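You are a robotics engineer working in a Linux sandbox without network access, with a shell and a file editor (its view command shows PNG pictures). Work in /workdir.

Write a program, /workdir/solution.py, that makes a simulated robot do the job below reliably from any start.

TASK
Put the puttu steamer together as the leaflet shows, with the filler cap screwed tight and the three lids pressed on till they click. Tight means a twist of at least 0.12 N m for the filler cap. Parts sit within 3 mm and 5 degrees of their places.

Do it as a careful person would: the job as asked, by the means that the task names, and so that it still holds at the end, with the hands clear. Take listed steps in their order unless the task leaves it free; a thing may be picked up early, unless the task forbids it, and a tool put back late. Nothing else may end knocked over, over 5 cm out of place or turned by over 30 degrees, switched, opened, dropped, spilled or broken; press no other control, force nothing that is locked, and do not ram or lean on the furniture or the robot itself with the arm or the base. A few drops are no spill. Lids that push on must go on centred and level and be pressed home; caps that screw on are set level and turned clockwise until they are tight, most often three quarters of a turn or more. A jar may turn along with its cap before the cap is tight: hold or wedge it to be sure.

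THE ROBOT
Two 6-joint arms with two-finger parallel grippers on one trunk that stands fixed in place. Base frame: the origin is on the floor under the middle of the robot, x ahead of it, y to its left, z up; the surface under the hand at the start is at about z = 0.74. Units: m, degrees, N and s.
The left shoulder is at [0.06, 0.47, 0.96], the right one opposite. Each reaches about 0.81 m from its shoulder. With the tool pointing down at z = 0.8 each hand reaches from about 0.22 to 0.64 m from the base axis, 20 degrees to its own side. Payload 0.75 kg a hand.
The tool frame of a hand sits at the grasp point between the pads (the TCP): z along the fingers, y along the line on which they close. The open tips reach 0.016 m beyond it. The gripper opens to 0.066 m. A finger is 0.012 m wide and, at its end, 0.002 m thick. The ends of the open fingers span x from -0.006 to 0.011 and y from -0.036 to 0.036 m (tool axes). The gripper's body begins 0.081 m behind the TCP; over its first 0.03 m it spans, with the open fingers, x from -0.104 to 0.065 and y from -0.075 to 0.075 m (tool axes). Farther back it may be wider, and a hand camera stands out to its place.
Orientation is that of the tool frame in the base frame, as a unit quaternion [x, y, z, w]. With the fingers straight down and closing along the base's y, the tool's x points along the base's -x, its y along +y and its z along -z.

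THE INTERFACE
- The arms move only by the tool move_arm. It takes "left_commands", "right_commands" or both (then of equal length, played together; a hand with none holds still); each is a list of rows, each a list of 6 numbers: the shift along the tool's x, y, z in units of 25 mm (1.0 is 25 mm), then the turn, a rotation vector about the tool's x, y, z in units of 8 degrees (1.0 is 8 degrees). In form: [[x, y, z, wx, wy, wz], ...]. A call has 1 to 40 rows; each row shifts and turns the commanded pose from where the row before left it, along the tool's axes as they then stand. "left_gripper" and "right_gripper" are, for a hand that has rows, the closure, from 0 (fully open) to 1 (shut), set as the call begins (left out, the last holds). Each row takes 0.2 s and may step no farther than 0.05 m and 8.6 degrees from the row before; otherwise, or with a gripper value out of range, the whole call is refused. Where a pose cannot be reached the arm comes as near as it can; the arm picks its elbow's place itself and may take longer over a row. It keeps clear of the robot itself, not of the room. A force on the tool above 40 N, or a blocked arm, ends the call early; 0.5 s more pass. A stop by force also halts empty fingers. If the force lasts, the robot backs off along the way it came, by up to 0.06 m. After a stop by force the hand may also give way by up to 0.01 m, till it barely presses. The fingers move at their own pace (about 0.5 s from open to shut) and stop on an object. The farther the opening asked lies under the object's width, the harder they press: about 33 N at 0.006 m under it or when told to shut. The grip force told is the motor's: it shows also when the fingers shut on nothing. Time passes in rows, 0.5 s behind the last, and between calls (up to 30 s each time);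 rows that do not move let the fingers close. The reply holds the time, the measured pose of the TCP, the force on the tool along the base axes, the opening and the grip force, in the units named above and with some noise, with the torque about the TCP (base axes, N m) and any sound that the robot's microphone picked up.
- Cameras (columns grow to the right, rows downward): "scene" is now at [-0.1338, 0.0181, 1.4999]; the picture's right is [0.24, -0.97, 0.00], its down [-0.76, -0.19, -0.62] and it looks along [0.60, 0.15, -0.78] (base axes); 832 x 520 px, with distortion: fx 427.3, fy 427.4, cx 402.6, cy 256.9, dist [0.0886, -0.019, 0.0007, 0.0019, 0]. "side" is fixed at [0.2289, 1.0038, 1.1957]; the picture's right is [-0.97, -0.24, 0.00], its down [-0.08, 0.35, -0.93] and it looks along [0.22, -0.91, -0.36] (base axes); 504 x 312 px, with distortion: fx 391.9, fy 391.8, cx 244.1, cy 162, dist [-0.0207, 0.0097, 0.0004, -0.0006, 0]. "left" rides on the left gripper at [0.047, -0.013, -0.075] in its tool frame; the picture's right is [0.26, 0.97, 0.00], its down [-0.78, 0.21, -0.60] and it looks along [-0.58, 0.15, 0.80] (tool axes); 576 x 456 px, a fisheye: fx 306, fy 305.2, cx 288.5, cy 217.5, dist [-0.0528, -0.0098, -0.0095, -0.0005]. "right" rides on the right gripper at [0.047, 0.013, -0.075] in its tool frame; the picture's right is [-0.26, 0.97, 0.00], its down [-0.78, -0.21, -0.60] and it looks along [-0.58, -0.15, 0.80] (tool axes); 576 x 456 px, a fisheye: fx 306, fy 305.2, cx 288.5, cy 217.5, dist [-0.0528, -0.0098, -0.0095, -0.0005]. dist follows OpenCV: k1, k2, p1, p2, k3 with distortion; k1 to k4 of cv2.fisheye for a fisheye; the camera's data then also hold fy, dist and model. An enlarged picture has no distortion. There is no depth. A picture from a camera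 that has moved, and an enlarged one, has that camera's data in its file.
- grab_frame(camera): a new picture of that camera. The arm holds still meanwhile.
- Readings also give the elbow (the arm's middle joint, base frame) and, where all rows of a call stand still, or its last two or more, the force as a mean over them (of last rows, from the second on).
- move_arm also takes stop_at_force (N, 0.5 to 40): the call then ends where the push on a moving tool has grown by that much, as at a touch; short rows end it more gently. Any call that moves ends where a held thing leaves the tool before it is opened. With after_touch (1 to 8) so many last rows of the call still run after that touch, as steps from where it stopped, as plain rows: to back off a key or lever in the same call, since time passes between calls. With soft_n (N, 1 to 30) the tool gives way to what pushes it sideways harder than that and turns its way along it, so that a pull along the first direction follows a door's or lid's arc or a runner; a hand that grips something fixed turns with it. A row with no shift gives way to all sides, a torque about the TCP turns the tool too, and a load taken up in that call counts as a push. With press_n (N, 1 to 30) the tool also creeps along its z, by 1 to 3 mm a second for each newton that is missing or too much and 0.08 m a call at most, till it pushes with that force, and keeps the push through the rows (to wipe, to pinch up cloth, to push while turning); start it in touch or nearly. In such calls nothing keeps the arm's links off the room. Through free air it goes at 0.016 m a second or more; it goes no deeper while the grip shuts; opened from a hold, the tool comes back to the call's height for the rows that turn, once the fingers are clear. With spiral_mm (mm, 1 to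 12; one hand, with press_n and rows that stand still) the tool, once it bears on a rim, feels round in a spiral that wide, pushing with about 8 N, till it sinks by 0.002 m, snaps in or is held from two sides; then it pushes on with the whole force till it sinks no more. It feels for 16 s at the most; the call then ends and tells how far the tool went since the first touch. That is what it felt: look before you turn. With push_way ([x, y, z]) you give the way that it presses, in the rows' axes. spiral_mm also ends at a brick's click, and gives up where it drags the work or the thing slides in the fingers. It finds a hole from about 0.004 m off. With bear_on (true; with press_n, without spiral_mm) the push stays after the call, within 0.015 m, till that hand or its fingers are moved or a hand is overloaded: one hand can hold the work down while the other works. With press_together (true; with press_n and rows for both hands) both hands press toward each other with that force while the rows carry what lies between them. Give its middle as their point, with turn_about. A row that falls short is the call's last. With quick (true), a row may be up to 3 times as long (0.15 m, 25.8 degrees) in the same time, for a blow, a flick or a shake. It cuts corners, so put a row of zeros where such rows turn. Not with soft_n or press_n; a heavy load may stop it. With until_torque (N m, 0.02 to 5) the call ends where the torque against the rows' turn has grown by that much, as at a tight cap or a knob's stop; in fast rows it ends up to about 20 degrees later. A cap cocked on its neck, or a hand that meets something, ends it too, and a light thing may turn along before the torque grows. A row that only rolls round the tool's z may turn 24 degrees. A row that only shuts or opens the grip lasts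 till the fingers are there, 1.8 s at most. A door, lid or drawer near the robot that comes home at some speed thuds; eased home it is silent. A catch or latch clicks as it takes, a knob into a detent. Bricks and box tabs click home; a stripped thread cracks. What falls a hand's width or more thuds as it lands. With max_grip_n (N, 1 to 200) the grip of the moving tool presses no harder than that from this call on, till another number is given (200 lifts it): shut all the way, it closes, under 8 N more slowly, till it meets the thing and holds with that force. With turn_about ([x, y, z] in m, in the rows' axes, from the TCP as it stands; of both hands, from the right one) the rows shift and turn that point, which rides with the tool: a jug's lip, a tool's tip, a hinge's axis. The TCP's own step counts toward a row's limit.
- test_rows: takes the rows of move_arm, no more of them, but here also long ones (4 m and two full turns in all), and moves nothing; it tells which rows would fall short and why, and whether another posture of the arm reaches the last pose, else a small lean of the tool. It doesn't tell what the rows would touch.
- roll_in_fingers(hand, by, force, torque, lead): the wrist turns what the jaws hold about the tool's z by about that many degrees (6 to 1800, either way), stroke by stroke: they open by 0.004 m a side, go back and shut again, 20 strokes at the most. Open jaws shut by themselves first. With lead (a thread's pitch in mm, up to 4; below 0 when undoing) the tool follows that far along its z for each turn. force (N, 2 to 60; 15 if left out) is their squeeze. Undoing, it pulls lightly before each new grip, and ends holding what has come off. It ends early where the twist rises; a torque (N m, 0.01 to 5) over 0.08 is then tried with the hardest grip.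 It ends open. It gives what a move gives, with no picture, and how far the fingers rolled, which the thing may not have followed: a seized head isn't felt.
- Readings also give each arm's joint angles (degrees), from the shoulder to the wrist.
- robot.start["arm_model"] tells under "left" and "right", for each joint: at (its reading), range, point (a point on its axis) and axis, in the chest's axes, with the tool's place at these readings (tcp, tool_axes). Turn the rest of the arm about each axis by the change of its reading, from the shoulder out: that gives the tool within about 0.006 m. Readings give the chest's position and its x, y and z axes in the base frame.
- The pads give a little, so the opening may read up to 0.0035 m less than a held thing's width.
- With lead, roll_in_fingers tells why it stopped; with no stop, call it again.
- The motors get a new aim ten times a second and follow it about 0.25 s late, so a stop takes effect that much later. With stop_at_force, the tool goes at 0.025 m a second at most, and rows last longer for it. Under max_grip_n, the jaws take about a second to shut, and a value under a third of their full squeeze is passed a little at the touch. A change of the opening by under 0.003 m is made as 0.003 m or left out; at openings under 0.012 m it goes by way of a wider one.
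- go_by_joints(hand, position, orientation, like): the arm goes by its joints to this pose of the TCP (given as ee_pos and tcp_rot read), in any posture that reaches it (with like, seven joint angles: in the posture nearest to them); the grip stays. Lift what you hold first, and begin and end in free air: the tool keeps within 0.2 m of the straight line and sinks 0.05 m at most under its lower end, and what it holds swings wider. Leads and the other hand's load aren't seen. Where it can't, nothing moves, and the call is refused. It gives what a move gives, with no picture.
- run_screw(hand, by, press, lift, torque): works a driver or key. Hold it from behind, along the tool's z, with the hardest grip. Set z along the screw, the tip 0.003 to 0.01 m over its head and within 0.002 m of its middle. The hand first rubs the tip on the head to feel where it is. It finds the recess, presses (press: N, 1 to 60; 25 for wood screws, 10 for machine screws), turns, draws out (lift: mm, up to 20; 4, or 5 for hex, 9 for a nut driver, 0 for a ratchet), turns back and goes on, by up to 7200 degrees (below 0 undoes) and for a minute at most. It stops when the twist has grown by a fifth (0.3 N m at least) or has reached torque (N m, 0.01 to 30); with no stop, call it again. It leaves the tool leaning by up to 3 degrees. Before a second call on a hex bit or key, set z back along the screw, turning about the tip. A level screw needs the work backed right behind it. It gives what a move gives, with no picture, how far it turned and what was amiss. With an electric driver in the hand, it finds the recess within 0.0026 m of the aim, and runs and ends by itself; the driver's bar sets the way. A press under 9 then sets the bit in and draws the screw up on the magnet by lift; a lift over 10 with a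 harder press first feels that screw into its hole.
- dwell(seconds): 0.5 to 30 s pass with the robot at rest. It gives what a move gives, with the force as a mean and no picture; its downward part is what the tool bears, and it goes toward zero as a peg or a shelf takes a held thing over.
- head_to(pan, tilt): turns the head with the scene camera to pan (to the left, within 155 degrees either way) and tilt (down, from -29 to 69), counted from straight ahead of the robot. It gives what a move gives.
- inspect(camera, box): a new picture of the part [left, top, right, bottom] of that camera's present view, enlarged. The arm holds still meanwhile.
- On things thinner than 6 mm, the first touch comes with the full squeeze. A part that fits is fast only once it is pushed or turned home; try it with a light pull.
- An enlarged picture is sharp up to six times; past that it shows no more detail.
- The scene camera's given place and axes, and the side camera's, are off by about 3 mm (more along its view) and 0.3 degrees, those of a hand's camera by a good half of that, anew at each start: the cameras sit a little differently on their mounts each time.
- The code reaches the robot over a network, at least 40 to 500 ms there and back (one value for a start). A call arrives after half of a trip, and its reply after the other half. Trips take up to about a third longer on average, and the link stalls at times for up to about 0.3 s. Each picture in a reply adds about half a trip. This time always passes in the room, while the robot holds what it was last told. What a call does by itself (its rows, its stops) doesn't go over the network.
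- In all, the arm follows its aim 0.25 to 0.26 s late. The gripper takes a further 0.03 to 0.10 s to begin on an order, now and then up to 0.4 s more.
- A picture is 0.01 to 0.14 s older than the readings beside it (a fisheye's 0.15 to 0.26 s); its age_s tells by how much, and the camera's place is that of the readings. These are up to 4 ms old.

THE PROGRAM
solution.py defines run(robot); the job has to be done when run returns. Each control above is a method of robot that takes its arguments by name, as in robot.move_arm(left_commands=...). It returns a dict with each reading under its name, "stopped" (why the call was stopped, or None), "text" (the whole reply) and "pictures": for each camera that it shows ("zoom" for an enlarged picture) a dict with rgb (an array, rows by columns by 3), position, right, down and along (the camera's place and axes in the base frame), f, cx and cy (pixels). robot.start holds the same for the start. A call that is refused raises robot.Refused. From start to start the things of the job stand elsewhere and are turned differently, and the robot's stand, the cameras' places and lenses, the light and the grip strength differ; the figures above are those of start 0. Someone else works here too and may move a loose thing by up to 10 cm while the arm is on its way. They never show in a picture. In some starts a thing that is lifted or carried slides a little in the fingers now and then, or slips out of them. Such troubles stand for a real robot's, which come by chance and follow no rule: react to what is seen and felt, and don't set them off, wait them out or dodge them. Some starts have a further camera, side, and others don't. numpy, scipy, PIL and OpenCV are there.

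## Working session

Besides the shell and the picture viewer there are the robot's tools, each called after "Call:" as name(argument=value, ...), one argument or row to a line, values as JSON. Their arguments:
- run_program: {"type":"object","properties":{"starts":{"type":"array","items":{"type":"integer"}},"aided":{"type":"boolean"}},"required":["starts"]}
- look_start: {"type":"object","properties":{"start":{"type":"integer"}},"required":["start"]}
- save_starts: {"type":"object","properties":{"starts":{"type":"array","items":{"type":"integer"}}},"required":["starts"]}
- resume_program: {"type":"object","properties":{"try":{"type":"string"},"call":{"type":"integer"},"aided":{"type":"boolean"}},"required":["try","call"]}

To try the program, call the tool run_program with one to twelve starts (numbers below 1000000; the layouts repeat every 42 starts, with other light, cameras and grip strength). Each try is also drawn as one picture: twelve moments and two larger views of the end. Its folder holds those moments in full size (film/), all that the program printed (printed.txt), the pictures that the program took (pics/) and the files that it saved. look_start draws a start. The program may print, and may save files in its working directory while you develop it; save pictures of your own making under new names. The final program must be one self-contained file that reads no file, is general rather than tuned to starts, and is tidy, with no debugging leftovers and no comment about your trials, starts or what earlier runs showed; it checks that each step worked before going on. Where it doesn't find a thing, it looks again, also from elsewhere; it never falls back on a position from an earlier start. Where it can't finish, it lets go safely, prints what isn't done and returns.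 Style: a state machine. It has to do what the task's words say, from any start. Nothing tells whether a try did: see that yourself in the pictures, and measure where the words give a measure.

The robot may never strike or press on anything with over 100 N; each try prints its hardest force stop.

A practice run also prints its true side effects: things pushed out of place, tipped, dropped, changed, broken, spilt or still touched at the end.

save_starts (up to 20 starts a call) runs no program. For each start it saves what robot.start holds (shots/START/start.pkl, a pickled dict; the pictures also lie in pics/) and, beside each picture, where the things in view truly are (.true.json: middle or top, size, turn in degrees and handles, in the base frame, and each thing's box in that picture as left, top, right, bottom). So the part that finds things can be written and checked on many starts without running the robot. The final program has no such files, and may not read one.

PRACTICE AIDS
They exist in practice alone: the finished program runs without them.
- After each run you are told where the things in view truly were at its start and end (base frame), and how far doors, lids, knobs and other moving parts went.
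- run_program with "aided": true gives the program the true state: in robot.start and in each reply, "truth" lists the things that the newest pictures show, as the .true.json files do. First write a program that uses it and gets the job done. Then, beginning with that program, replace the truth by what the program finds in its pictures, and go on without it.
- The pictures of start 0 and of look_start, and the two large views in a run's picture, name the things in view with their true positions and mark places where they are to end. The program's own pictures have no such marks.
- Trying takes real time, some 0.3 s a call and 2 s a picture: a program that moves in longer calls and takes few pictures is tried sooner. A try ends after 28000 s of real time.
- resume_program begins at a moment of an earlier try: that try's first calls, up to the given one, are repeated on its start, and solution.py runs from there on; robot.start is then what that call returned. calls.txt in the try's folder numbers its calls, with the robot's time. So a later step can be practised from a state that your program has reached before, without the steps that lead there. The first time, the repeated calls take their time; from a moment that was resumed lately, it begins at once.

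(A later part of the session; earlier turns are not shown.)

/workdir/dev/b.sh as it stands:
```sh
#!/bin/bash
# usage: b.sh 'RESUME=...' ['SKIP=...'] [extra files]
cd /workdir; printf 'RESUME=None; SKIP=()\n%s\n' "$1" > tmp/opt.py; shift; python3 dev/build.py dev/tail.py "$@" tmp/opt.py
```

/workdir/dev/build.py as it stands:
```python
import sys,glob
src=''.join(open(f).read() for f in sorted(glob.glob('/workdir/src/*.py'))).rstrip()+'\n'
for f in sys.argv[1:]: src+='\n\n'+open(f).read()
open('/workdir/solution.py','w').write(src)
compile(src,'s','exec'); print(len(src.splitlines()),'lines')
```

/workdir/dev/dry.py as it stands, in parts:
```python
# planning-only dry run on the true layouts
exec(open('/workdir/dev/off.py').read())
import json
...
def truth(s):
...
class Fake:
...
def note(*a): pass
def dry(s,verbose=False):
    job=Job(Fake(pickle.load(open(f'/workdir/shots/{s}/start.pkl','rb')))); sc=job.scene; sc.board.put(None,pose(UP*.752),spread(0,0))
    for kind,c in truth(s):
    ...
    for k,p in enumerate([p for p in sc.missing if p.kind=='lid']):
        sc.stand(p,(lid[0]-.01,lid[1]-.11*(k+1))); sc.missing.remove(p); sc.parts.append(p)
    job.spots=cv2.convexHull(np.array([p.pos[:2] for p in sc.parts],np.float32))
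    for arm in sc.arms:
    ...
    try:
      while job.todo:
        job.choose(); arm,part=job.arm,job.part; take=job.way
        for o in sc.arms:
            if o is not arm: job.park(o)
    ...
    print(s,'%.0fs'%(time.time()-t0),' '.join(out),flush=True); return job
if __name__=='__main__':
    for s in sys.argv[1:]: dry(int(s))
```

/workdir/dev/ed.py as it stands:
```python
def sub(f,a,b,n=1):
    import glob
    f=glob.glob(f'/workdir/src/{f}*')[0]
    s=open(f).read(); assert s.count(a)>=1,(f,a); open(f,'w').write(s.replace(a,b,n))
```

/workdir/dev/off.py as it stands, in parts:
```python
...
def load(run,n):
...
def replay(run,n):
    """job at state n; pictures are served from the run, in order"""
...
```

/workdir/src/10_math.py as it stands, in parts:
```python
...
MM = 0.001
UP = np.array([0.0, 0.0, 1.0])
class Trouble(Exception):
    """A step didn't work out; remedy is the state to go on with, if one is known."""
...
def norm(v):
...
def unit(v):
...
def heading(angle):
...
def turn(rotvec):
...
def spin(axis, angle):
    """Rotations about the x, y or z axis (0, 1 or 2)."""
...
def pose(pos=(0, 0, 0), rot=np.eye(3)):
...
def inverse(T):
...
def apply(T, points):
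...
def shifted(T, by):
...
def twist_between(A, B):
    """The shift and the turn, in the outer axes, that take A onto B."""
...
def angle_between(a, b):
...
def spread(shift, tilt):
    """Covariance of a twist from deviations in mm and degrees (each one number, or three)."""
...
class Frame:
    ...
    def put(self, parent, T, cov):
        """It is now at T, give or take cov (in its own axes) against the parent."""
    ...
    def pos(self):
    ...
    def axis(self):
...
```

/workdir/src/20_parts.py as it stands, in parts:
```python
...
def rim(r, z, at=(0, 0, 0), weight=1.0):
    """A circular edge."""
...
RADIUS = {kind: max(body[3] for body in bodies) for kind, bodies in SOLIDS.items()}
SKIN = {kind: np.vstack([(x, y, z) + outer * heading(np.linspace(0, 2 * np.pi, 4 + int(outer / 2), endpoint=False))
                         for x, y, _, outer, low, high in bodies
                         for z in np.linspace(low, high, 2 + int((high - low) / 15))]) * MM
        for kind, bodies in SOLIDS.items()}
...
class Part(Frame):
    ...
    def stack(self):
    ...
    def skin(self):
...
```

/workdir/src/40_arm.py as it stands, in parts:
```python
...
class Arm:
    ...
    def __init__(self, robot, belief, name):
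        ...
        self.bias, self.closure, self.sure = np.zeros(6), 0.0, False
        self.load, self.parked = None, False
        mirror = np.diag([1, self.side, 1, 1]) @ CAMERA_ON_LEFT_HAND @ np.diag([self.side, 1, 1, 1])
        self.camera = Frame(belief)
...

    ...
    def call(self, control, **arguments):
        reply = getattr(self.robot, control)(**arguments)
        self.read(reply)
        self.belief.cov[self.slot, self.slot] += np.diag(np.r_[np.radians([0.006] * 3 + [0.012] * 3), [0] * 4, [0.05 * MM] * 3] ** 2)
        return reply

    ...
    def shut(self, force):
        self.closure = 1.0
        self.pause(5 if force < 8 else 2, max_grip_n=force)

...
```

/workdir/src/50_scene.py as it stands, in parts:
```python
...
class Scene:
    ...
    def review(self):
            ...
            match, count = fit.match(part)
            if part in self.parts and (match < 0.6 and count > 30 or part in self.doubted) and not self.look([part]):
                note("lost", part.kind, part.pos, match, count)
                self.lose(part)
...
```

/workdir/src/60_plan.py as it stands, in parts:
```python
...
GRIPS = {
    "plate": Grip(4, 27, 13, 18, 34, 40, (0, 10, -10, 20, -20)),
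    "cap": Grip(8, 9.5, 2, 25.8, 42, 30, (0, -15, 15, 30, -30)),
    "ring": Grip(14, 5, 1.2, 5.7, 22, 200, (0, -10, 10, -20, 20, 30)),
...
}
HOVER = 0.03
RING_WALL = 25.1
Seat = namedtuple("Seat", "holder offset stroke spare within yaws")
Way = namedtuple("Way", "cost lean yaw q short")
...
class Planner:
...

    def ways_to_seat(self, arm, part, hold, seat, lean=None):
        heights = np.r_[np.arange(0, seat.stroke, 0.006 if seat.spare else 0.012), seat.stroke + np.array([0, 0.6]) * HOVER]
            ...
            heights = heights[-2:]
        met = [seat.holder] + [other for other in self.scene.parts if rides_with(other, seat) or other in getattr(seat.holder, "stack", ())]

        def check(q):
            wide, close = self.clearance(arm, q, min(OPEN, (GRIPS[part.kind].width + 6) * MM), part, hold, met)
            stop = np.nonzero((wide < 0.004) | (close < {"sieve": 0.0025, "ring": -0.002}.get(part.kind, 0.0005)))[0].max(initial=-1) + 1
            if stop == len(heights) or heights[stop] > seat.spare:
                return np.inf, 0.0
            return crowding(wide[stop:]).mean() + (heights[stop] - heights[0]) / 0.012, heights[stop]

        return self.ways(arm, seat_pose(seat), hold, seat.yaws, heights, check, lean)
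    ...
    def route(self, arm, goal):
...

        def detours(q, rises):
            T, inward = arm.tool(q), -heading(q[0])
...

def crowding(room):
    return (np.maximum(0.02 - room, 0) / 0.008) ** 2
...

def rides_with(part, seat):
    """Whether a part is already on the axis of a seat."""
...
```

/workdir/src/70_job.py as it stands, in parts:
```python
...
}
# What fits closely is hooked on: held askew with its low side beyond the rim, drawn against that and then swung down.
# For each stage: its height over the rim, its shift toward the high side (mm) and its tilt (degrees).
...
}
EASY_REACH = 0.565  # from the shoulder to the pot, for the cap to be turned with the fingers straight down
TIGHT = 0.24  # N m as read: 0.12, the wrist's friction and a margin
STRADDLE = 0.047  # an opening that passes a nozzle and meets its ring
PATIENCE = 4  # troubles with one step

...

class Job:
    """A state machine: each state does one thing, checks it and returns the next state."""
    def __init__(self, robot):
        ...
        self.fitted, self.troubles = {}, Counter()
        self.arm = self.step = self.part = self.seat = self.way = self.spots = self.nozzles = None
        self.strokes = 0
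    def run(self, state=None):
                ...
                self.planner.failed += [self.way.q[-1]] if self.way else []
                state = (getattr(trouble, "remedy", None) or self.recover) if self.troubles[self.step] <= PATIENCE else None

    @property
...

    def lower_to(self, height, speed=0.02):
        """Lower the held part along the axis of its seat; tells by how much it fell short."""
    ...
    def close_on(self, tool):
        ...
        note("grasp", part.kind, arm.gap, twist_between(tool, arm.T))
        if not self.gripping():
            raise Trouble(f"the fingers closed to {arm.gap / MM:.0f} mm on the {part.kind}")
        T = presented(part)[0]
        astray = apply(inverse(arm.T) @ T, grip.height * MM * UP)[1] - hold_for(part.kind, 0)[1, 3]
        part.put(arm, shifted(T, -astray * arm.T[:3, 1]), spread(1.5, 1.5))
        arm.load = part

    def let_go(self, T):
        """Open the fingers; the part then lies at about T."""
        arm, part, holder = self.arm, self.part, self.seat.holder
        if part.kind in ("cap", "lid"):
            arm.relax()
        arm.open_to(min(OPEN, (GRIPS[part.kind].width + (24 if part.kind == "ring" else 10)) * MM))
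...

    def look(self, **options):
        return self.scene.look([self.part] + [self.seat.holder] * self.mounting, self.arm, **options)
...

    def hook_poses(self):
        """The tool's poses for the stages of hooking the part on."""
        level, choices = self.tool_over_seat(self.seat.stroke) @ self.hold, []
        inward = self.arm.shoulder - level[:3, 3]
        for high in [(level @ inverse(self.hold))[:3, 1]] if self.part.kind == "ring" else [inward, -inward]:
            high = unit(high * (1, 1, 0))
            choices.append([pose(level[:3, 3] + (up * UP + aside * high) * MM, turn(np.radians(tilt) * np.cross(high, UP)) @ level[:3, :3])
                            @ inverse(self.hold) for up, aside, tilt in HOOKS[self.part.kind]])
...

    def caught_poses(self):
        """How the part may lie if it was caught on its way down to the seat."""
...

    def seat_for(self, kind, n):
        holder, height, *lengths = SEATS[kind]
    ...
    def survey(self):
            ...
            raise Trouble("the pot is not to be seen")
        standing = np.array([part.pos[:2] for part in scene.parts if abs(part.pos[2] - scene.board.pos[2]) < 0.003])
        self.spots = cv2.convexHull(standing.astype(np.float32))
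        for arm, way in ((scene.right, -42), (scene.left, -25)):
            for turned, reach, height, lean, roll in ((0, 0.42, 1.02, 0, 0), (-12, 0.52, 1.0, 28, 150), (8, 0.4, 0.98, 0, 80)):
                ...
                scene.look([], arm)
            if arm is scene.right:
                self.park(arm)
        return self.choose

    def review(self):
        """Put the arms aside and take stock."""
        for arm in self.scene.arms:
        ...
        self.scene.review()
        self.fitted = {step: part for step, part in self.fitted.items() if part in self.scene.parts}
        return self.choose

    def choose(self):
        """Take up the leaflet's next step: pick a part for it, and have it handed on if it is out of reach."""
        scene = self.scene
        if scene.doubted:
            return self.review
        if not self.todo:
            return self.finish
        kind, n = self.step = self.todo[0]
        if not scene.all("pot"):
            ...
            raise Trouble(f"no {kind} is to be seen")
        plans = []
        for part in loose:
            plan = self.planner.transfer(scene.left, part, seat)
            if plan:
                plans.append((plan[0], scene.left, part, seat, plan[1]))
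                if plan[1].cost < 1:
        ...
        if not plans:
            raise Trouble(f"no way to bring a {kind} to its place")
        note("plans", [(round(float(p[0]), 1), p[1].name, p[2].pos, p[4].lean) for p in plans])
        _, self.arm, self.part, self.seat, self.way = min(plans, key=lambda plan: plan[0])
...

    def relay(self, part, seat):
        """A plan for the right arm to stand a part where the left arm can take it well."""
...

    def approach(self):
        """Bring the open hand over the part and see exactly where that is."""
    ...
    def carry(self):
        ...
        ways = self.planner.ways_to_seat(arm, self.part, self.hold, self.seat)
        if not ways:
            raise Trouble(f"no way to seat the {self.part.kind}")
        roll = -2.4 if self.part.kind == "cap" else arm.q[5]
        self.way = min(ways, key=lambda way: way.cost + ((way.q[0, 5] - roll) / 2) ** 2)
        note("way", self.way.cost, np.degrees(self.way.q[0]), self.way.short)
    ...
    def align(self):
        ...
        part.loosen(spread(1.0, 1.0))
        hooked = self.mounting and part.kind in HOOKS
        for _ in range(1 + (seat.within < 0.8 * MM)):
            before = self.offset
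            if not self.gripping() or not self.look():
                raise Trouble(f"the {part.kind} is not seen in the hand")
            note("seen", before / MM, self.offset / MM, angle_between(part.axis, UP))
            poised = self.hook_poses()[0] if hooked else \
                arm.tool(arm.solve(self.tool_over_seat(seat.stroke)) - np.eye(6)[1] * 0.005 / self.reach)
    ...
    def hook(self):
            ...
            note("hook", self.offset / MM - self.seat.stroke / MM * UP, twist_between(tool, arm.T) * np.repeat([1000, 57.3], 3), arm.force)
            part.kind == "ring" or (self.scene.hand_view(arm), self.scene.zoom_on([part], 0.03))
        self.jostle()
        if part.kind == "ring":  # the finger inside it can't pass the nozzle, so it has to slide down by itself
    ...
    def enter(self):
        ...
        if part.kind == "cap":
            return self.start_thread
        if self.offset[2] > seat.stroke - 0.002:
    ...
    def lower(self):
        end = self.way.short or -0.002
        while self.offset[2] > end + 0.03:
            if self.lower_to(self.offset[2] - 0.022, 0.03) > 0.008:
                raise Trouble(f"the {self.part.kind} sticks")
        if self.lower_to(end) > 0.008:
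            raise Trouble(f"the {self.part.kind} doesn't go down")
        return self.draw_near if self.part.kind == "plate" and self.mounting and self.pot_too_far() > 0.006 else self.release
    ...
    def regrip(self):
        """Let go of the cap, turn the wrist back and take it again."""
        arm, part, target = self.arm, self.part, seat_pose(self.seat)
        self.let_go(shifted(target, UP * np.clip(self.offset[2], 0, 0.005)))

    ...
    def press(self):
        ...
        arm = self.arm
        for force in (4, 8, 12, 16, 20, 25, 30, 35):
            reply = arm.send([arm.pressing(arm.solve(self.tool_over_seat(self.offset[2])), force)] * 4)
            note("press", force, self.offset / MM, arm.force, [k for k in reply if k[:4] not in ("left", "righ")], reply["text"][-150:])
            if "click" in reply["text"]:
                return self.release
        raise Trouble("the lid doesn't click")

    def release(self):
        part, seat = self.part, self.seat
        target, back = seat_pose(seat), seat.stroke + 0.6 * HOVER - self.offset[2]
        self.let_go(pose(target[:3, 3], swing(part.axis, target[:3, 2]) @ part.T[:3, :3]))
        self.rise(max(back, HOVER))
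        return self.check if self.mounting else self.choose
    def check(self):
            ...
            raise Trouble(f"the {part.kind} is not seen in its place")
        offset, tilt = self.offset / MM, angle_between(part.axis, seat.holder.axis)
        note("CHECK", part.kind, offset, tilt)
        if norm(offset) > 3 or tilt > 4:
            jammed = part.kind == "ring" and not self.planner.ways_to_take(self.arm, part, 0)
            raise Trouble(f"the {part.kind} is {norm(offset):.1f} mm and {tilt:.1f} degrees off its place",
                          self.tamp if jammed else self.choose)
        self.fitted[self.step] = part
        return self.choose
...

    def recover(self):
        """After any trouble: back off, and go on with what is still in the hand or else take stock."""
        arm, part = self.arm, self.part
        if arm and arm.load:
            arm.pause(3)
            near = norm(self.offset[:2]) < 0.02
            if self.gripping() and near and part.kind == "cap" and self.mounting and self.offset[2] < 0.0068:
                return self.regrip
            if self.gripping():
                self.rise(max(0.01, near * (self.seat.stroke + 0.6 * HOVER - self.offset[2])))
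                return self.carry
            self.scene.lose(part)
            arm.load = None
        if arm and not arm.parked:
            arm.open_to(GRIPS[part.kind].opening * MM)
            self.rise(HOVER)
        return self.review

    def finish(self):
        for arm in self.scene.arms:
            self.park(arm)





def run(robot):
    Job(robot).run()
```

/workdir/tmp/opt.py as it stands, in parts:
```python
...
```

```bash
cd /workdir && cp -r src tmp/src_1600 && cat > tmp/e.py <<'E'
exec(open('/workdir/dev/ed.py').read())
# sounds
sub('40','''        self.load, self.parked = None, False
''','''        self.load, self.parked, self.heard = None, False, ""
''')
sub('40','''        self.read(reply)
        self.belief.cov[self.slot, self.slot] +=''','''        self.read(reply)
        self.heard += str(reply.get("heard", ""))
        self.belief.cov[self.slot, self.slot] +=''')
sub('40','''        self.closure = 1.0
''','''        self.closure, self.heard = 1.0, ""
''')
sub('70','''        for force in (4, 8, 12, 16, 20, 25, 30, 35):
            reply = arm.send([arm.pressing(arm.solve(self.tool_over_seat(self.offset[2])), force)] * 4)
            note("press", force, self.offset / MM, arm.force, [k for k in reply if k[:4] not in ("left", "righ")], reply["text"][-150:])
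            if "click" in reply["text"]:
                return self.release
''','''        for force in (6, 12, 17, 21, 25, 29, 33):
            arm.send([arm.pressing(arm.solve(self.tool_over_seat(self.offset[2])), force)] * 4)
            note("press", force, self.offset / MM, arm.force, arm.heard)
            if self.clicked():
                return self.release
''')
sub('70','''    def look(self, **options):''','''    def clicked(self):
        return self.part.kind == "lid" and self.mounting and ("snap" in self.arm.heard or "click" in self.arm.heard)

    def look(self, **options):''')
sub('70','''            part.kind == "ring" or (self.scene.hand_view(arm), self.scene.zoom_on([part], 0.03))
''','')
sub('70','''        while self.offset[2] > end + 0.03:
            if self.lower_to(self.offset[2] - 0.022, 0.03) > 0.008:
                raise Trouble(f"the {self.part.kind} sticks")
        if self.lower_to(end) > 0.008:
''','''        for length in (0.02, 0.04):
            if self.offset[2] > end + length + 0.012 and self.lower_to(self.offset[2] - length, 0.035) > 0.008:
                raise Trouble(f"the {self.part.kind} sticks")
        if self.lower_to(end, 0.03) > 0.008:
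''')
sub('70','def lower_to(self, height, speed=0.02):','def lower_to(self, height, speed):')
# run loop
sub('70','''                state = (getattr(trouble, "remedy", None) or self.recover) if self.troubles[self.step] <= PATIENCE else None
''','''                state = getattr(trouble, "remedy", None) or self.recover
                if self.giving_up:
                    state = self.recover if self.troubles[self.step] <= PATIENCE + 3 else None
        print("Not done: " + ", ".join(f"{kind} {n + 1}" for kind, n in self.todo) if self.todo else "The steamer is put together.")

    @property
    def giving_up(self):
        return self.troubles[self.step] > PATIENCE
''')
sub('70','''        if scene.doubted:
            return self.review
        if not self.todo:
            return self.finish
''','''        if self.giving_up or not self.todo:
            return self.finish
        if scene.doubted:
            return self.review
''')
sub('70','''        self.fitted = {step: part for step, part in self.fitted.items() if part in self.scene.parts}
        return self.choose
''','''        self.fitted = {step: part for step, part in self.fitted.items() if part in self.scene.parts}
        if not (self.arm and self.arm.load):
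            return self.choose
        return self.carry if self.todo[0] == self.step and self.seat.holder in self.scene.parts else self.set_down
''')
# relay for either arm
sub('70','''            for part in loose:
                relay = self.relay(part, seat)
                if relay:
''','''            for part in loose:
                relay = self.relay(scene.right, part, seat) or not plans and self.relay(scene.left, part, seat)
                if relay:
''')
s=open('/workdir/src/70_job.py').read()
a=s.index('    def relay(self, part, seat):'); b=s.index('    def approach(self):')
s=s[:a]+'''    def free_spots(self, arm, part):
        """Free places on the board for an arm to stand a part, those first where the left arm can take it well."""
        scene = self.scene
        grid = np.array([(x, y, scene.board.pos[2]) for x, y in itertools.product(*(np.arange(*ends, 0.015) for ends in WORK_AREA))
                         if cv2.pointPolygonTest(self.board_area, (x, y), True) > 0.012])
        others = [other for other in scene.parts if other is not part]
        room = np.min([norm((grid - other.pos)[:, :2]) - RADIUS[other.kind] * MM for other in others], 0) - RADIUS[part.kind] * MM
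        shade = np.max([other.skin[:, 2].max() - grid[:, 2] - norm((grid - other.pos)[:, :2]) for other in others], 0)
        costs = np.maximum(norm(grid - scene.left.shoulder) - 0.56, 0) + np.maximum(norm(grid - arm.shoulder) - 0.6, 0) \\
            + 2 * np.maximum(0.05 - room, 0) + np.maximum(shade, 0) + np.where(room > 0.012, 0, np.inf)
        places = []
        for k in np.argsort(costs):
            if len(places) < 10 and np.isfinite(costs[k]) and all(norm(grid[k] - other) > 0.025 for other in places):
                places.append(grid[k])
        return [Seat(scene.board, apply(inverse(scene.board.T), place) / MM, 0.003, 0, 0.005, ANY_YAW) for place in places]

    def relay(self, arm, part, seat):
        """A plan for an arm to stand a part where the left arm can take it well."""
        planner, left, was, best = self.planner, self.scene.left, part.local, None
        if norm((part.pos - arm.shoulder)[:2]) > norm((part.pos - left.shoulder)[:2]) + 0.06:
            return None
        for tried, spot in enumerate(self.free_spots(arm, part)):
            if best and tried >= 3:
                break
            first = planner.transfer(arm, part, spot)
            part.local = pose(spot.offset * MM)
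            second = first and planner.transfer(left, part, seat)
            part.local = was
            if second and (not best or second[0] + 0.3 * first[0] + 2 < best[0]):
                best = second[0] + 0.3 * first[0] + 2, arm, part, spot, first[1]
        return best

'''+s[b:]
s=s.replace('self.spots = cv2.convexHull','self.board_area = cv2.convexHull').replace('self.way = self.spots = self.nozzles = None','self.way = self.planned_hold = None\n        self.board_area = self.nozzles = None')
a=s.index('    def recover(self):'); b=s.index('def run(robot):')
s=s[:a]+'''    def recover(self):
        """After any trouble: back off, and go on with what is still in the hand or else take stock."""
        arm, part = self.arm, self.part
        if arm and arm.load:
            arm.pause(3)
            near = norm(self.offset[:2]) < 0.02
            if self.clicked():
                return self.release
            if self.gripping() and near and part.kind == "cap" and self.mounting and self.offset[2] < 0.0068:
                return self.release if self.giving_up else self.regrip
            if self.gripping():
                self.rise(max(0.01, near * (self.seat.stroke + 0.6 * HOVER - self.offset[2])))
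                if self.giving_up or self.troubles[self.step] % 3 == 0:
                    return self.set_down
                return self.review if self.scene.doubted else self.carry
            self.scene.lose(part)
            arm.load = None
        if arm and not arm.parked:
            arm.open_to(GRIPS[part.kind].opening * MM)
            self.rise(HOVER)
        return self.review

    def set_down(self):
        """Stand the held part on the board, to take it afresh."""
        for spot in self.free_spots(self.arm, self.part):
            if self.planner.ways_to_seat(self.arm, self.part, self.hold, spot):
                self.seat = spot
                return self.carry
        raise Trouble(f"no place to stand the {self.part.kind}")

    def finish(self):
        """Take the hands away and see that everything still is in its place."""
        for arm in self.scene.arms:
            self.park(arm)
        if not self.todo and not self.scene.look([self.fitted["tube", n] for n in range(3)]):
            raise Trouble("the steamer doesn't look right", self.review)


'''+s[b:]
open('/workdir/src/70_job.py','w').write(s)
# carry / align with slides
sub('70','''        if not ways:
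            raise Trouble(f"no way to seat the {self.part.kind}")
''','''        if not ways:
            raise Trouble(f"no way to seat the {self.part.kind}", self.set_down)
        self.planned_hold = self.hold
''')
sub('70','''            if not self.gripping() or not self.look():
                raise Trouble(f"the {part.kind} is not seen in the hand")
            note("seen", before / MM, self.offset / MM, angle_between(part.axis, UP))
''','''            if not self.gripping():
                raise Trouble(f"the {part.kind} has left the fingers")
            if not self.look() and not self.look(else_at=self.slid_poses()):
                self.scene.doubted |= set(getattr(seat.holder, "stack", ()))
                raise Trouble(f"the {part.kind} is not seen in the hand over its place")
            note("seen", before / MM, self.offset / MM, angle_between(part.axis, UP), twist_between(self.planned_hold, self.hold) * np.repeat([1000, 57.3], 3))
            if norm(apply(self.hold, SKIN[part.kind]) - apply(self.planned_hold, SKIN[part.kind])).max() > 0.012 \\
                    or norm(self.offset[:2]) > 0.025:
                return self.carry
''')
sub('70','''    def seat_for(self, kind, n):''','''    def slid_poses(self):
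        """How the held part may lie if it has turned between the pads or sunk."""
        pads = self.arm.T @ pose(UP * GRIPS[self.part.kind].pad * MM)
        return [shifted(pads @ pose(rot=spin(1, np.radians(turned))) @ inverse(pads) @ self.part.T, -sunk * MM * UP)
                for sunk in (0, 7, 14) for turned in (0, 7, -7, 14, -14, 22, -22, 31, -31)][1:]

    def seat_for(self, kind, n):''')
sub('70','''        part, seat = self.part, self.seat
        if not self.look(least=0.72''','''        part, seat = self.part, self.seat
        if part.kind in ("cap", "lid") and not self.giving_up:  # felt tight or heard to click, so not to be taken again
            self.fitted[self.step] = part
        if not self.look(least=0.72''')
sub('50','''            if part in self.parts and (match < 0.6 and count > 30 or part in self.doubted) and not self.look([part]):
''','''            exposed = part.parent is self.board or part.kind == "tube"
            if part in self.parts and (exposed and match < 0.6 and count > 30 or part in self.doubted) \\
                    and not isinstance(part.stack[-1].parent, Arm) and not self.look([part]):
''')
sub('60','(0, -15, 15, 30, -30)),','(0, -15, 15, 30, -30, 45, -45)),')
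E
python3 tmp/e.py && sed -i 's/job.spots=/job.board_area=/' dev/dry.py && cat > tmp/t.py <<'E'
exec(open('/workdir/dev/dry.py').read().split("if __name__")[0])
job=dry(20)
job=dry(34)
arm=job.arm; goal=job.way.q[-1]; pl=job.planner
hold=arm.load and inverse(arm.T)@arm.load.T
for q in (arm.q,goal):
    T=arm.tool(q); print(T[:3,3]*1000)
    for up in (0.005,.04,.09,.15,.23):
        row=[]
        for back in (0,.05,.11,.19):
            f=arm.solve(shifted(T,up*UP-back*heading(q[0])))
            row.append('%5.1f/%3.0f'%(strain(f),1000*pl.clearance(arm,f[None],arm.gap,arm.load,hold)[0][0]) if np.isfinite(f).all() else '   nan   ')
        print(up,row)
E
python3 tmp/t.py
```

```text
20 4s pl0 !!! ('cap', 0) no way to bring a cap to its place
34 13s pl0 caR-15/0/2 ca0 ri0_20 ri0_20 ri0_20 tu-38 tuR-38 tu-30 tuR-30 tu-30 sl-30/1/2 !!! ('sleeve', 1) no free way for the left arm
[454.63  30.63 819.73]
0.005 ['  0.8/ 21', '  0.7/ -3', '  0.8/ -5', '  1.0/  3']
0.04 ['  0.9/ 25', '  0.7/ -1', '  0.8/ -2', '  0.9/ 10']
0.09 ['  1.6/ 30', '  0.6/  7', '  0.7/ 13', '  0.8/ 30']
0.15 ['   nan   ', '  0.6/  8', '  0.6/ 15', '  0.7/ 30']
0.23 ['   nan   ', '  1.5/ 17', '  0.6/ 21', '  0.6/ 30']
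[ 465.79  123.11 1052.73]
0.005 ['  0.6/ 23', '  0.6/ 23', '  0.6/ 23', '  0.6/ 30']
0.04 ['  1.4/ 30', '  0.6/ 30', '  0.6/ 30', '  0.6/ 30']
0.09 ['   nan   ', '  0.7/ 30', '  0.6/ 30', '  0.6/ 30']
0.15 ['   nan   ', '   nan   ', '  0.7/ 30', '  0.6/ 30']
0.23 ['   nan   ', '   nan   ', '   nan   ', '  inf/ 30']
```

```bash
cd /workdir && cat > tmp/e.py <<'E'
exec(open('/workdir/dev/ed.py').read())
s=open('/workdir/src/60_plan.py').read()
a=s.index('        def detours(q, rises):'); b=s.index('def crowding(room):')
s=s[:a]+'''        def detours(q, rises, sides):
            shifts = [spin(2, q[0]) @ (-back, aside, up) for up in rises for back in (0, 0.05, 0.11, 0.19) for aside in sides]
            found = arm.solve(shifted(arm.tool(q), np.array(shifts)))
            return found[np.isfinite(strain(found)) & (abs(found - q).max(1) < 1.8)]

        for sides in ((0,), (0, 0.04, -0.04, 0.1, -0.1)):
            nodes = np.vstack([ends] + [detours(q, (0.005, 0.04, 0.09, 0.15, 0.23), sides) for q in ends]
                              + [detours(ends.mean(0), (0.08, 0.16, 0.24), sides)])
            way = shortest_way(nodes[free(nodes) | (np.arange(len(nodes)) < 2)], free)
            if way is not None:
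                return way
        raise Trouble(f"no free way for the {arm.name} arm")


def shortest_way(nodes, free):
    """The shortest free way from the first posture to the second, by way of the others."""
    lengths = norm((nodes[:, None] - nodes) * (0.55, 0.55, 0.4, 0.15, 0.25, 0.1))
    costs, checked = lengths + 0.06, set()
    for _ in range(400):
        before = dijkstra(costs, indices=1, return_predecessors=True)[1]
        if before[0] < 0:
            break
        route = [0]
        while route[-1] != 1:
            route.append(before[route[-1]])
        for i, j in set(zip(route, route[1:])) - checked:
            if not free(np.linspace(nodes[i], nodes[j], 2 + int(lengths[i, j] / 0.015))).all():
                costs[i, j] = costs[j, i] = np.inf
                break
            checked.add((i, j))
        else:
            return nodes[route[1:]]
    return None


'''+s[b:]
open('/workdir/src/60_plan.py','w').write(s)
sub('70','''            raise Trouble(f"no way to bring a {kind} to its place")
''','''            self.part = loose[0]
            raise Trouble(f"no way to bring a {kind} to its place", self.make_room)
''')
sub('70','''    def approach(self):''','''    def make_room(self):
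        """Stand the loose part that most hems in the wanted one somewhere else."""
        scene, wanted = self.scene, self.part
        loose = [part for part in scene.parts if part.parent is scene.board and part.kind not in ("pot", wanted.kind)]
        for part in sorted(loose, key=lambda part: norm(part.pos - wanted.pos) - part.extent)[:2]:
            for arm in sorted(scene.arms, key=lambda arm: norm(part.pos - arm.shoulder)):
                for spot in self.free_spots(arm, part, wanted):
                    plan = self.planner.transfer(arm, part, spot)
                    if plan:
                        self.arm, self.part, self.seat, self.way = arm, part, spot, plan[1]
                        return self.approach
        return self.review

    def approach(self):''')
sub('70','''    def free_spots(self, arm, part):''','''    def free_spots(self, arm, part, shunned=None):''')
sub('70','''        places = []
        for k in np.argsort(costs):''','''        if shunned:
            costs += 3 * np.maximum(0.14 - norm(grid - shunned.pos), 0)
        places = []
        for k in np.argsort(costs):''')
sub('60','(0, -15, 15, 30, -30, 45, -45)),','(0, -15, 15, 30, -30)),')
s=open('/workdir/dev/dry.py').read()
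s=s.replace("job.choose(); arm,part","""
        try: job.choose()
        except Trouble as e:
            if not e.remedy or e.remedy()!=job.approach: raise
            out.append('ROOM')
        arm,part""").replace("while job.todo:\n        \n","while job.todo:\n")
s=s.replace("sc.stand(p,(lid[0]-.01,lid[1]-.11*(k+1)));","sc.stand(p,(lid[0]-.01,lid[1]-.11*(k+1)-.06*(s%42==18)));")
open('/workdir/dev/dry.py','w').write(s)
E
python3 tmp/e.py; (python3 dev/dry.py 20 14 18 & python3 dev/dry.py 34 5 ; wait)
```

```text
34 23s pl0 caR-15/0/2 ca0 ri0_20 ri0_20 ri0_20 tu-38 tuR-38 tu-30 tuR-30 tu-30 sl-30/1/2 sl-30 slR-30 sl-30 si-30/0/2_24 si-30/0/2_24 si-30/0/2_24 li-20 li-20 li50/2/1
5 30s pl0 ca-15 ri0_20 ri0_20 ri0_20 tuR-38/2/0 tu-30 tuR-30 tu-30 tuR-30 tu-30 slR-30 sl-30/0/5_36 slR-30 sl-30/0/2 slR-30 sl-30 si-38/0/2_24 si-38/0/3_24 si-30/0/2_24 li-20 li-20 liR-20 li-20
20 54s pl0 ROOM tuR-38 ROOM tuR-30 ROOM slR-22 ROOM slR-22/2/1 caR30 ca30/3/1 ri0_20 ri0_20 ROOM liR-20/4/1 ri10_20 tu-30 tu-30 tuR-30 tu-30 sl-30/1/2 sl-30 slR-30 sl-30 si-30/0/2_24 si-30/0/2_24 si-30/0/2_24 li-20 li-20 li-20
14 26s pl0 ca0 ri0_20 ri0_20 ri0_20 tu-46 tuR-38/2/0 tu-30 tuR-30 tu-30 sl-30/0/2 sl-30/2/1 slR-30 sl-30 si-30/0/2_24 si-30/0/2_24 si-30/0/2_24 li-20 li-20 liR-20 li-20
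18 17s pl0 ca0 ri0_20 ri0_20 ri0_20 tuR-30 tu-30 tuR-38 tu-30 tuR-30 tu-30 sl-30/1/4_36 sl40/0/2 slR-30 sl-30 si-38/0/3_24 si-30/0/3_24 si-30/0/2_24 li-20 li-20 li-20
```

```bash
cd /workdir && cat > tmp/t.py <<'E'
exec(open('/workdir/dev/dry.py').read().split("if __name__")[0])
LEAFLET[:]=LEAFLET[:1]
job=dry(20); sc=job.scene; cap=sc.all('cap')[0]
GRIPS['cap']=GRIPS['cap']._replace(leans=(0,-15,15,30,-30,40,-40,50,-50))
allp=list(sc.parts)
for p in [None]+sorted(allp,key=lambda p:norm(p.pos-cap.pos))[1:8]:
    sc.parts[:]=[o for o in allp if o is not p]
    print(p and p.kind,p and (p.pos[:2]*1000).round(),[(a.name,l,round(float(w[0].cost),1)) for a in sc.arms for l in GRIPS['cap'].leans for w in [job.planner.ways_to_take(a,cap,l)] if w])
E
python3 tmp/t.py
```

```text
20 0s pl0
None None []
tube [557.   7.] []
sleeve [433.   5.] [('left', -30, 3.8), ('left', 40, 4.1), ('left', -40, 4.1), ('left', 50, 4.5), ('right', -30, 2.1), ('right', 40, 3.0), ('right', -40, 2.5), ('right', 50, 4.5)]
sleeve [474. -89.] []
tube [579. -70.] []
pot [481. 166.] []
plate [481. 166.] []
lid [309.  23.] []
```

```bash
cd /workdir && cat > tmp/e.py <<'E'
exec(open('/workdir/dev/ed.py').read())
sub('70','''        loose = [part for part in scene.parts if part.parent is scene.board and part.kind not in ("pot", wanted.kind)]
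        for part in sorted(loose, key=lambda part: norm(part.pos - wanted.pos) - part.extent)[:2]:
''','''        loose = [part for part in scene.parts if part.parent is scene.board and part.kind != "pot" and part is not wanted]

        def still_hemmed_in(without):
            scene.parts.remove(without)
            ways = any(self.planner.ways_to_take(arm, wanted, lean) for arm in scene.arms for lean in GRIPS[wanted.kind].leans)
            scene.parts.append(without)
            return not ways

        for part in sorted(sorted(loose, key=lambda part: norm(part.pos - wanted.pos) - part.extent)[:4], key=still_hemmed_in):
''')
E
python3 tmp/e.py; python3 dev/dry.py 20; dev/b.sh "PATIENCE=3"
```

```text
20 37s pl0 ROOM slR-30 caR-30/2/1 ca0 ri0_20 ri0_20 ROOM liR-20/4/0 ri0_20 tu-38 tuR-30 tu-30 tuR-30 tu-30 sl-30/0/2 sl-38 slR-30 sl-30 si-30/0/2_24 si-30/0/2_24 si-30/0/2_24 li-20 li-20 li-20
1815 lines
```

```bash
cd /workdir && (python3 -m pyflakes solution.py 2>&1 | head; python3 -m pylint --version 2>&1 | head -1)
cat > tmp/t.py <<'E'
exec(open('/workdir/dev/off.py').read())
# exercise the new code paths offline on a saved state
job=replay('023',418) if os.path.exists(glob.glob('/workdir/runs/023*')[0]+'/st/418.pkl') else None
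print(sorted(int(os.path.basename(f)[:-4]) for f in glob.glob('/workdir/runs/023*/st/*.pkl'))[-22:])
E
python3 tmp/t.py; grep "state" runs/023*/log.txt | tail -16 | cut -c1-80
```

```text
python3.13: No module named pyflakes
python3.13: No module named pylint
[379, 381, 383, 386, 387, 390, 391, 396, 398, 400, 402, 407, 408, 411, 423, 431, 433, 434, 436, 438, 439, 441]
 396  929.8 state release [('sieve', 2)] left cpu 66 wall 1395
 398  935.0 state check [('sieve', 2)] left cpu 66 wall 1404
 400  935.0 state choose [('lid', 0)] left cpu 70 wall 1412
 400  935.0 state approach [('lid', 0)] left cpu 70 wall 1412
 402  944.5 state grasp [('lid', 0)] left cpu 71 wall 1426
 407  956.7 state carry [('lid', 0)] left cpu 71 wall 1447
 408  962.4 state align [('lid', 0)] left cpu 72 wall 1459
 411  967.9 state hook [('lid', 0)] left cpu 73 wall 1470
 423  982.2 state press [('lid', 0)] left cpu 73 wall 1532
 431  997.1 state recover [('lid', 0)] left cpu 73 wall 1581
 433 1001.4 state carry [('lid', 0)] left cpu 73 wall 1593
 434 1004.2 state align [('lid', 0)] left cpu 73 wall 1598
 436 1004.2 state recover [('lid', 0)] left cpu 77 wall 1606
 438 1013.0 state carry [('lid', 0)] left cpu 77 wall 1614
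 439 1016.0 state align [('lid', 0)] left cpu 77 wall 1618
 441 1016.0 state review [('lid', 0)] left cpu 81 wall 1626
```

```bash
cd /workdir && cat > dev/mock.py <<'E'
# the real state machine on ideal arms, with injected troubles: finds exceptions and endless loops
exec(open('/workdir/dev/dry.py').read().split("if __name__")[0])
import random
def mock(s,p_fail=0.0,seed=0,verbose=False):
    rnd=random.Random(seed); states=[]
    job=Job(Fake(pickle.load(open(f'/workdir/shots/{s}/start.pkl','rb')))); sc=job.scene; sc.board.put(None,pose(UP*.752),spread(0,0))
    home={}
    def first(*a,**k):
        for kind,c in truth(s):
            p=[p for p in sc.missing if p.kind==kind][0]; sc.stand(p,c); sc.missing.remove(p); sc.parts.append(p)
        lid=sc.all('lid')[0].pos
        for k,p in enumerate([p for p in sc.missing if p.kind=='lid']):
            sc.stand(p,(lid[0]-.01,lid[1]-.11*(k+1)-.06*(s==18))); sc.missing.remove(p); sc.parts.append(p)
        for p in sc.parts: home[p]=p.pos
        sc.find=again
    def again(*a,**k):
        for p in list(sc.missing): sc.stand(p,home[p]); sc.missing.remove(p); sc.parts.append(p)
    def review(*a,**k):
        for p in sc.doubted:
            if p in sc.parts and p.parent is sc.board: sc.lose(p)
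        sc.doubted=set(); again()
    sc.find=first; sc.aim_head=lambda:None; sc.tiles=lambda:[]; sc.review=review
    sc.look=lambda *a,**k: rnd.random()>p_fail
    for arm in sc.arms:
        def take_over(arm=arm): arm.sure=True
        def send(aims,arm=arm,**o):
            assert np.isfinite(np.array(aims,float)).all()
            arm.aim=np.array(aims[-1]); q=arm.aim-arm.hang(arm.aim)
            st=states[-1]
            if st in('screw','press','start_thread'): q=np.r_[arm.q[:5],q[5]]
            arm.q=q; arm.torque=np.array([0,0,.3*(job.strokes>2)])
            if st=='press' and rnd.random()<.5: arm.heard='snap'
            arm.gap=GRIPS[job.part.kind].width*MM if arm.closure==1 and (arm.gap>0 ) else OPEN*(1-arm.closure)
            if arm.load and st in('carry','grasp') and rnd.random()<p_fail/2: arm.gap=0; raise Trouble('slipped')
            if rnd.random()<p_fail/8: raise Trouble('stopped')
            return {'stopped':None}
        arm.send=send; arm.take_over=take_over; arm.settle=lambda *a:None
    def nt(tag,*a):
        if tag=='state':
            states.append(a[1].__name__)
            if len(states)>900: raise SystemExit('LOOP '+' '.join(states[-30:]))
            if a[1].__name__=='enter' :
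                job.arm.q=job.arm.solve(job.tool_over_seat(job.seat.stroke-.004))
    globals()['note']=nt
    import io,contextlib
    out=io.StringIO()
    with contextlib.redirect_stdout(out): job.run()
    L=out.getvalue().splitlines()
    print(s,len(states),'states',{k:v for k,v in Counter(states).items() if k in('set_down','make_room','review','recover','tamp','search')},len(L)-1,'troubles:',L[-1], 'load' if job.arm and job.arm.load else '',flush=True)
    if verbose or 'Not' in L[-1]: print('   '+'\n   '.join(L[-9:-1]))
if __name__=='__main__':
    for s in sys.argv[2:]: mock(int(s),float(sys.argv[1]),int(s))
E
(python3 dev/mock.py 0.15 1 4 & python3 dev/mock.py 0.4 5 6 7 8; wait) 2>&1 | tail -70
```

```text
5 34 states {'recover': 6, 'review': 6} 6 troubles: Not done: plate 1, cap 1, ring 1, ring 2, ring 3, tube 1, tube 2, tube 3, sleeve 1, sleeve 2, sleeve 3, sieve 1, sieve 2, sieve 3, lid 1, lid 2, lid 3 
   survey: stopped
   align: the plate is not seen in the hand over its place
   carry: slipped
   approach: stopped
   check: the plate is not seen in its place
   approach: the plate is not where it was
6 34 states {'recover': 6, 'review': 6} 6 troubles: Not done: plate 1, cap 1, ring 1, ring 2, ring 3, tube 1, tube 2, tube 3, sleeve 1, sleeve 2, sleeve 3, sieve 1, sieve 2, sieve 3, lid 1, lid 2, lid 3 
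   survey: stopped
   check: the plate is not seen in its place
   approach: the plate is not where it was
   approach: the plate is not where it was
   approach: the plate is not where it was
   carry: slipped
7 69 states {'recover': 10, 'review': 8, 'set_down': 1} 10 troubles: Not done: cap 1, ring 1, ring 2, ring 3, tube 1, tube 2, tube 3, sleeve 1, sleeve 2, sleeve 3, sieve 1, sieve 2, sieve 3, lid 1, lid 2, lid 3 
   carry: slipped
   align: the plate is not seen in the hand over its place
   align: stopped
   align: stopped
   carry: slipped
   regrip: stopped
   align: the cap is not seen in the hand over its place
   carry: slipped
8 52 states {'recover': 9, 'review': 9} 9 troubles: Not done: cap 1, ring 1, ring 2, ring 3, tube 1, tube 2, tube 3, sleeve 1, sleeve 2, sleeve 3, sieve 1, sieve 2, sieve 3, lid 1, lid 2, lid 3 
   approach: the plate is not where it was
   approach: the plate is not where it was
   grasp: slipped
   approach: the cap is not where it was
   carry: slipped
   grasp: slipped
   approach: the cap is not where it was
   approach: the cap is not where it was
1 78 states {'recover': 7, 'review': 4, 'make_room': 2, 'set_down': 1} 9 troubles: Not done: ring 1, ring 2, ring 3, tube 1, tube 2, tube 3, sleeve 1, sleeve 2, sleeve 3, sieve 1, sieve 2, sieve 3, lid 1, lid 2, lid 3 
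   grasp: slipped
   regrip: the cap is not on the neck
   screw: stopped
   check: the ring is not seen in its place
   recover: stopped
   choose: no way to bring a ring to its place
   choose: no way to bring a ring to its place
   align: the tube is not seen in the hand over its place
4 51 states {'recover': 5, 'review': 4} 5 troubles: Not done: cap 1, ring 1, ring 2, ring 3, tube 1, tube 2, tube 3, sleeve 1, sleeve 2, sleeve 3, sieve 1, sieve 2, sieve 3, lid 1, lid 2, lid 3 
   regrip: the cap is not on the neck
   regrip: stopped
   start_thread: stopped
   regrip: the cap is not on the neck
   approach: the cap is not where it was
```

```bash
cd /workdir && cat > tmp/e.py <<'E'
exec(open('/workdir/dev/ed.py').read())
sub('70','''        standing = np.array([part.pos[:2] for part in scene.parts if abs(part.pos[2] - scene.board.pos[2]) < 0.003])
        self.board_area = cv2.convexHull(standing.astype(np.float32))
        for arm, way''','''        for arm, way''')
sub('70','''            if arm is scene.right:
                self.park(arm)
        return self.choose
''','''            if arm is scene.right:
                self.park(arm)
        standing = np.array([part.pos[:2] for part in scene.parts if abs(part.pos[2] - scene.board.pos[2]) < 0.003])
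        self.board_area = cv2.convexHull(standing.astype(np.float32))
        return self.choose
''')
sub('70','''        if scene.doubted:
            return self.review
        kind, n''','''        if self.board_area is None:
            return self.survey
        if scene.doubted:
            return self.review
        kind, n''')
sub('70','''        plans = []
        for part in loose:
''','''        if kind not in FASTENED and sits(loose[0], seat):
            self.fitted[self.step] = loose[0]
            return self.choose
        plans = []
        for part in loose:
''')
sub('70','''            self.part = loose[0]
            raise''','''            self.part, self.seat = loose[0], seat
            if kind == "ring" and self.part.parent is seat.holder:
                return self.tamp
            raise''')
sub('70','''        if part.kind in ("cap", "lid") and not self.giving_up:  # felt tight or heard to click, so not to be taken again
''','''        if part.kind in FASTENED and not self.giving_up:  # felt tight or heard to click, so not to be taken again
''')
sub('70','''        offset, tilt = self.offset / MM, angle_between(part.axis, seat.holder.axis)
        note("CHECK", part.kind, offset, tilt)
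        if norm(offset) > 3 or tilt > 4:
            jammed = part.kind == "ring" and not self.planner.ways_to_take(self.arm, part, 0)
            raise Trouble(f"the {part.kind} is {norm(offset):.1f} mm and {tilt:.1f} degrees off its place",
                          self.tamp if jammed else self.choose)
''','''        note("CHECK", part.kind, self.offset / MM, angle_between(part.axis, seat.holder.axis))
        if not sits(part, seat):
            raise Trouble(f"the {part.kind} doesn't sit in its place", self.choose)
''')
sub('70','''        if part.kind in ("cap", "lid"):
            arm.relax()''','''        if part.kind in FASTENED:
            arm.relax()''')
sub('70','''EASY_REACH =''','''FASTENED = "cap", "lid"
EASY_REACH =''')
sub('70','''class Job:''','''def sits(part, seat):
    return norm(part.pos - seat_pose(seat)[:3, 3]) < 0.003 and angle_between(part.axis, seat.holder.axis) < 4


class Job:''')
sub('70','''        arm, part, target = self.arm, self.part, seat_pose(self.seat)
        straddle, high''','''        arm, part, target = self.scene.left, self.part, seat_pose(self.seat)
        self.arm = arm
        straddle, high''')
E
python3 tmp/e.py; sed -i 's/^PATIENCE = 4/PATIENCE = 6/' src/70_job.py; (python3 dev/mock.py 0.15 1 20 & python3 dev/mock.py 0.1 5 6; wait) 2>&1 | tail -40; dev/b.sh "PATIENCE=3"
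```

```text
1 104 states {'recover': 10, 'review': 6, 'set_down': 1, 'make_room': 4} 14 troubles: Not done: ring 3, tube 1, tube 2, tube 3, sleeve 1, sleeve 2, sleeve 3, sieve 1, sieve 2, sieve 3, lid 1, lid 2, lid 3 
5 346 states {'recover': 27, 'review': 17, 'set_down': 3} 27 troubles: The steamer is put together. 
6 67 states {'recover': 9, 'review': 2, 'set_down': 3} 9 troubles: Not done: ring 1, ring 2, ring 3, tube 1, tube 2, tube 3, sleeve 1, sleeve 2, sleeve 3, sieve 1, sieve 2, sieve 3, lid 1, lid 2, lid 3 
   align: the left arm doesn't reach there
   align: the left arm doesn't reach there
   align: the left arm doesn't reach there
   align: the left arm doesn't reach there
   align: the left arm doesn't reach there
   align: the left arm doesn't reach there
   align: stopped
   carry: slipped
   hook: stopped
   choose: no way to bring a ring to its place
   grasp: slipped
   choose: no way to bring a ring to its place
   carry: slipped
   choose: no way to bring a ring to its place
   choose: no way to bring a ring to its place
   carry: slipped
20 307 states {'make_room': 4, 'recover': 27, 'review': 19, 'set_down': 2} 31 troubles: Not done: sieve 3, lid 1, lid 2, lid 3 
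   approach: the sieve is not where it was
   carry: slipped
   carry: stopped
   align: the sieve is not seen in the hand over its place
   choose: no way to bring a sieve to its place
   approach: the ring is not where it was
   choose: no way to bring a sieve to its place
   approach: the ring is not where it was
1825 lines
```

```bash
cd /workdir && cat > tmp/e.py <<'E'
exec(open('/workdir/dev/ed.py').read())
s=open('/workdir/src/70_job.py').read()
a=s.index('# What fits closely is hooked on'); b=s.index('FASTENED =')
hooks=s[a:b]; s=s[:a]+s[b:]
a=s.index('    def hook_poses(self):'); b=s.index('    def caught_poses(self):')
s=s[:a]+'''    def hook_poses(self):
        tools = self.planner.hooking(self.arm, self.part, self.hold, self.seat, self.tool_over_seat(self.seat.stroke), 0)[1]
        if tools is None:
            raise Trouble(f"no room to hook the {self.part.kind} on")
        return tools

'''+s[b:]
s=s.replace('''        hooked = self.mounting and part.kind in HOOKS
''','''        hooked = self.mounting and part.kind in HOOKS
''')
open('/workdir/src/70_job.py','w').write(s)
sub('60','HOVER = 0.03\n',hooks+'HOVER = 0.03\n')
sub('60','''        met = [seat.holder] + [other for other in self.scene.parts if rides_with(other, seat) or other in getattr(seat.holder, "stack", ())]

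        def check(q):
            wide, close = self.clearance(arm, q, min(OPEN, (GRIPS[part.kind].width + 6) * MM), part, hold, met)
''','''        met, hooked = self.met_at(seat), part.kind in HOOKS and seat.holder is not self.scene.board

        def check(q):
            wide, close = self.clearance(arm, q, min(OPEN, (GRIPS[part.kind].width + 6) * MM), part, hold, met)
''')
sub('60','''            return crowding(wide[stop:]).mean() + (heights[stop] - heights[0]) / 0.012, heights[stop]
''','''            hooking = self.hooking(arm, part, hold, seat, arm.tool(q[-2]), 1)[0] if hooked else 0
            return crowding(wide[stop:]).mean() + (heights[stop] - heights[0]) / 0.012 + 0.3 * hooking, heights[stop]
''')
sub('60','''    def ways_to_seat(self''','''    def met_at(self, seat):
        """What bears a seat, and what is already on its axis."""
        bearers, at = getattr(seat.holder, "stack", [seat.holder]), seat_pose(seat)[:3, 3]
        return bearers + [part for part in self.scene.parts if norm((part.pos - at)[:2]) < 0.01]

    def hooking(self, arm, part, hold, seat, tool, margin):
        """The cost and the tool's poses of the best way to hook a part on, from where the tool holds it level on the rim."""
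        level, best = tool @ hold, (np.inf, None)
        inward = unit((arm.shoulder - level[:3, 3]) * (1, 1, 0))
        for high in [unit(tool[:3, 1] * (1, 1, 0))] if part.kind == "ring" else [inward, -inward]:
            tools = np.array([pose(level[:3, 3] + (up * UP + aside * high) * MM, turn(np.radians(tilt) * np.cross(high, UP)) @ level[:3, :3])
                              for up, aside, tilt in HOOKS[part.kind]]) @ inverse(hold)
            q = arm.solve(tools)
            if within_range(q, 1 + 4 * margin).all() and abs(q - arm.solve(tool)).max() < 0.9:
                wide = self.clearance(arm, q, GRIPS[part.kind].width * MM, part, hold, self.met_at(seat))[0].min()
                cost = min(strain(q).max(), 50) + crowding(wide)
                if wide > 0.001 + 0.003 * margin and cost < best[0]:
                    best = cost, tools
        return best

    def ways_to_seat(self''')
s=open('/workdir/src/60_plan.py').read()
s=s[:s.index('def rides_with')]
open('/workdir/src/60_plan.py','w').write(s)
sub('60','''Seat = namedtuple''','''Seat = namedtuple''')
E
python3 tmp/e.py; sed -i "s/len(L)-1,'troubles:',L\[-1\]/len(L)-1,'troubles:',L[-1][:30],'%.0fs'%(time.time()-t0)/; s/rnd=random.Random(seed);/rnd=random.Random(seed); t0=time.time();/; s/if verbose or 'Not' in L\[-1\]/if verbose or 'Not' in L[-1] or p_fail==0 and len(L)>1/" dev/mock.py; (timeout 280 python3 dev/mock.py 0 1 2 5 6 7 & timeout 280 python3 dev/mock.py 0 20 33 39 10; wait) 2>&1 | tail -60
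```

```text
1 186 states {} 0 troubles: The steamer is put together. 30s 
20 202 states {'make_room': 2} 2 troubles: The steamer is put together. 42s 
2 179 states {} 0 troubles: The steamer is put together. 22s 
   choose: no way to bring a cap to its place
   choose: no way to bring a ring to its place
33 209 states {} 0 troubles: The steamer is put together. 42s 
5 208 states {} 0 troubles: The steamer is put together. 36s 
6 172 states {} 0 troubles: The steamer is put together. 20s 
39 201 states {} 0 troubles: The steamer is put together. 30s 
7 180 states {} 0 troubles: The steamer is put together. 24s 
10 215 states {} 0 troubles: The steamer is put together. 39s 
```

```bash
cd /workdir && dev/b.sh "PATIENCE=3"
```

```text
1837 lines
```

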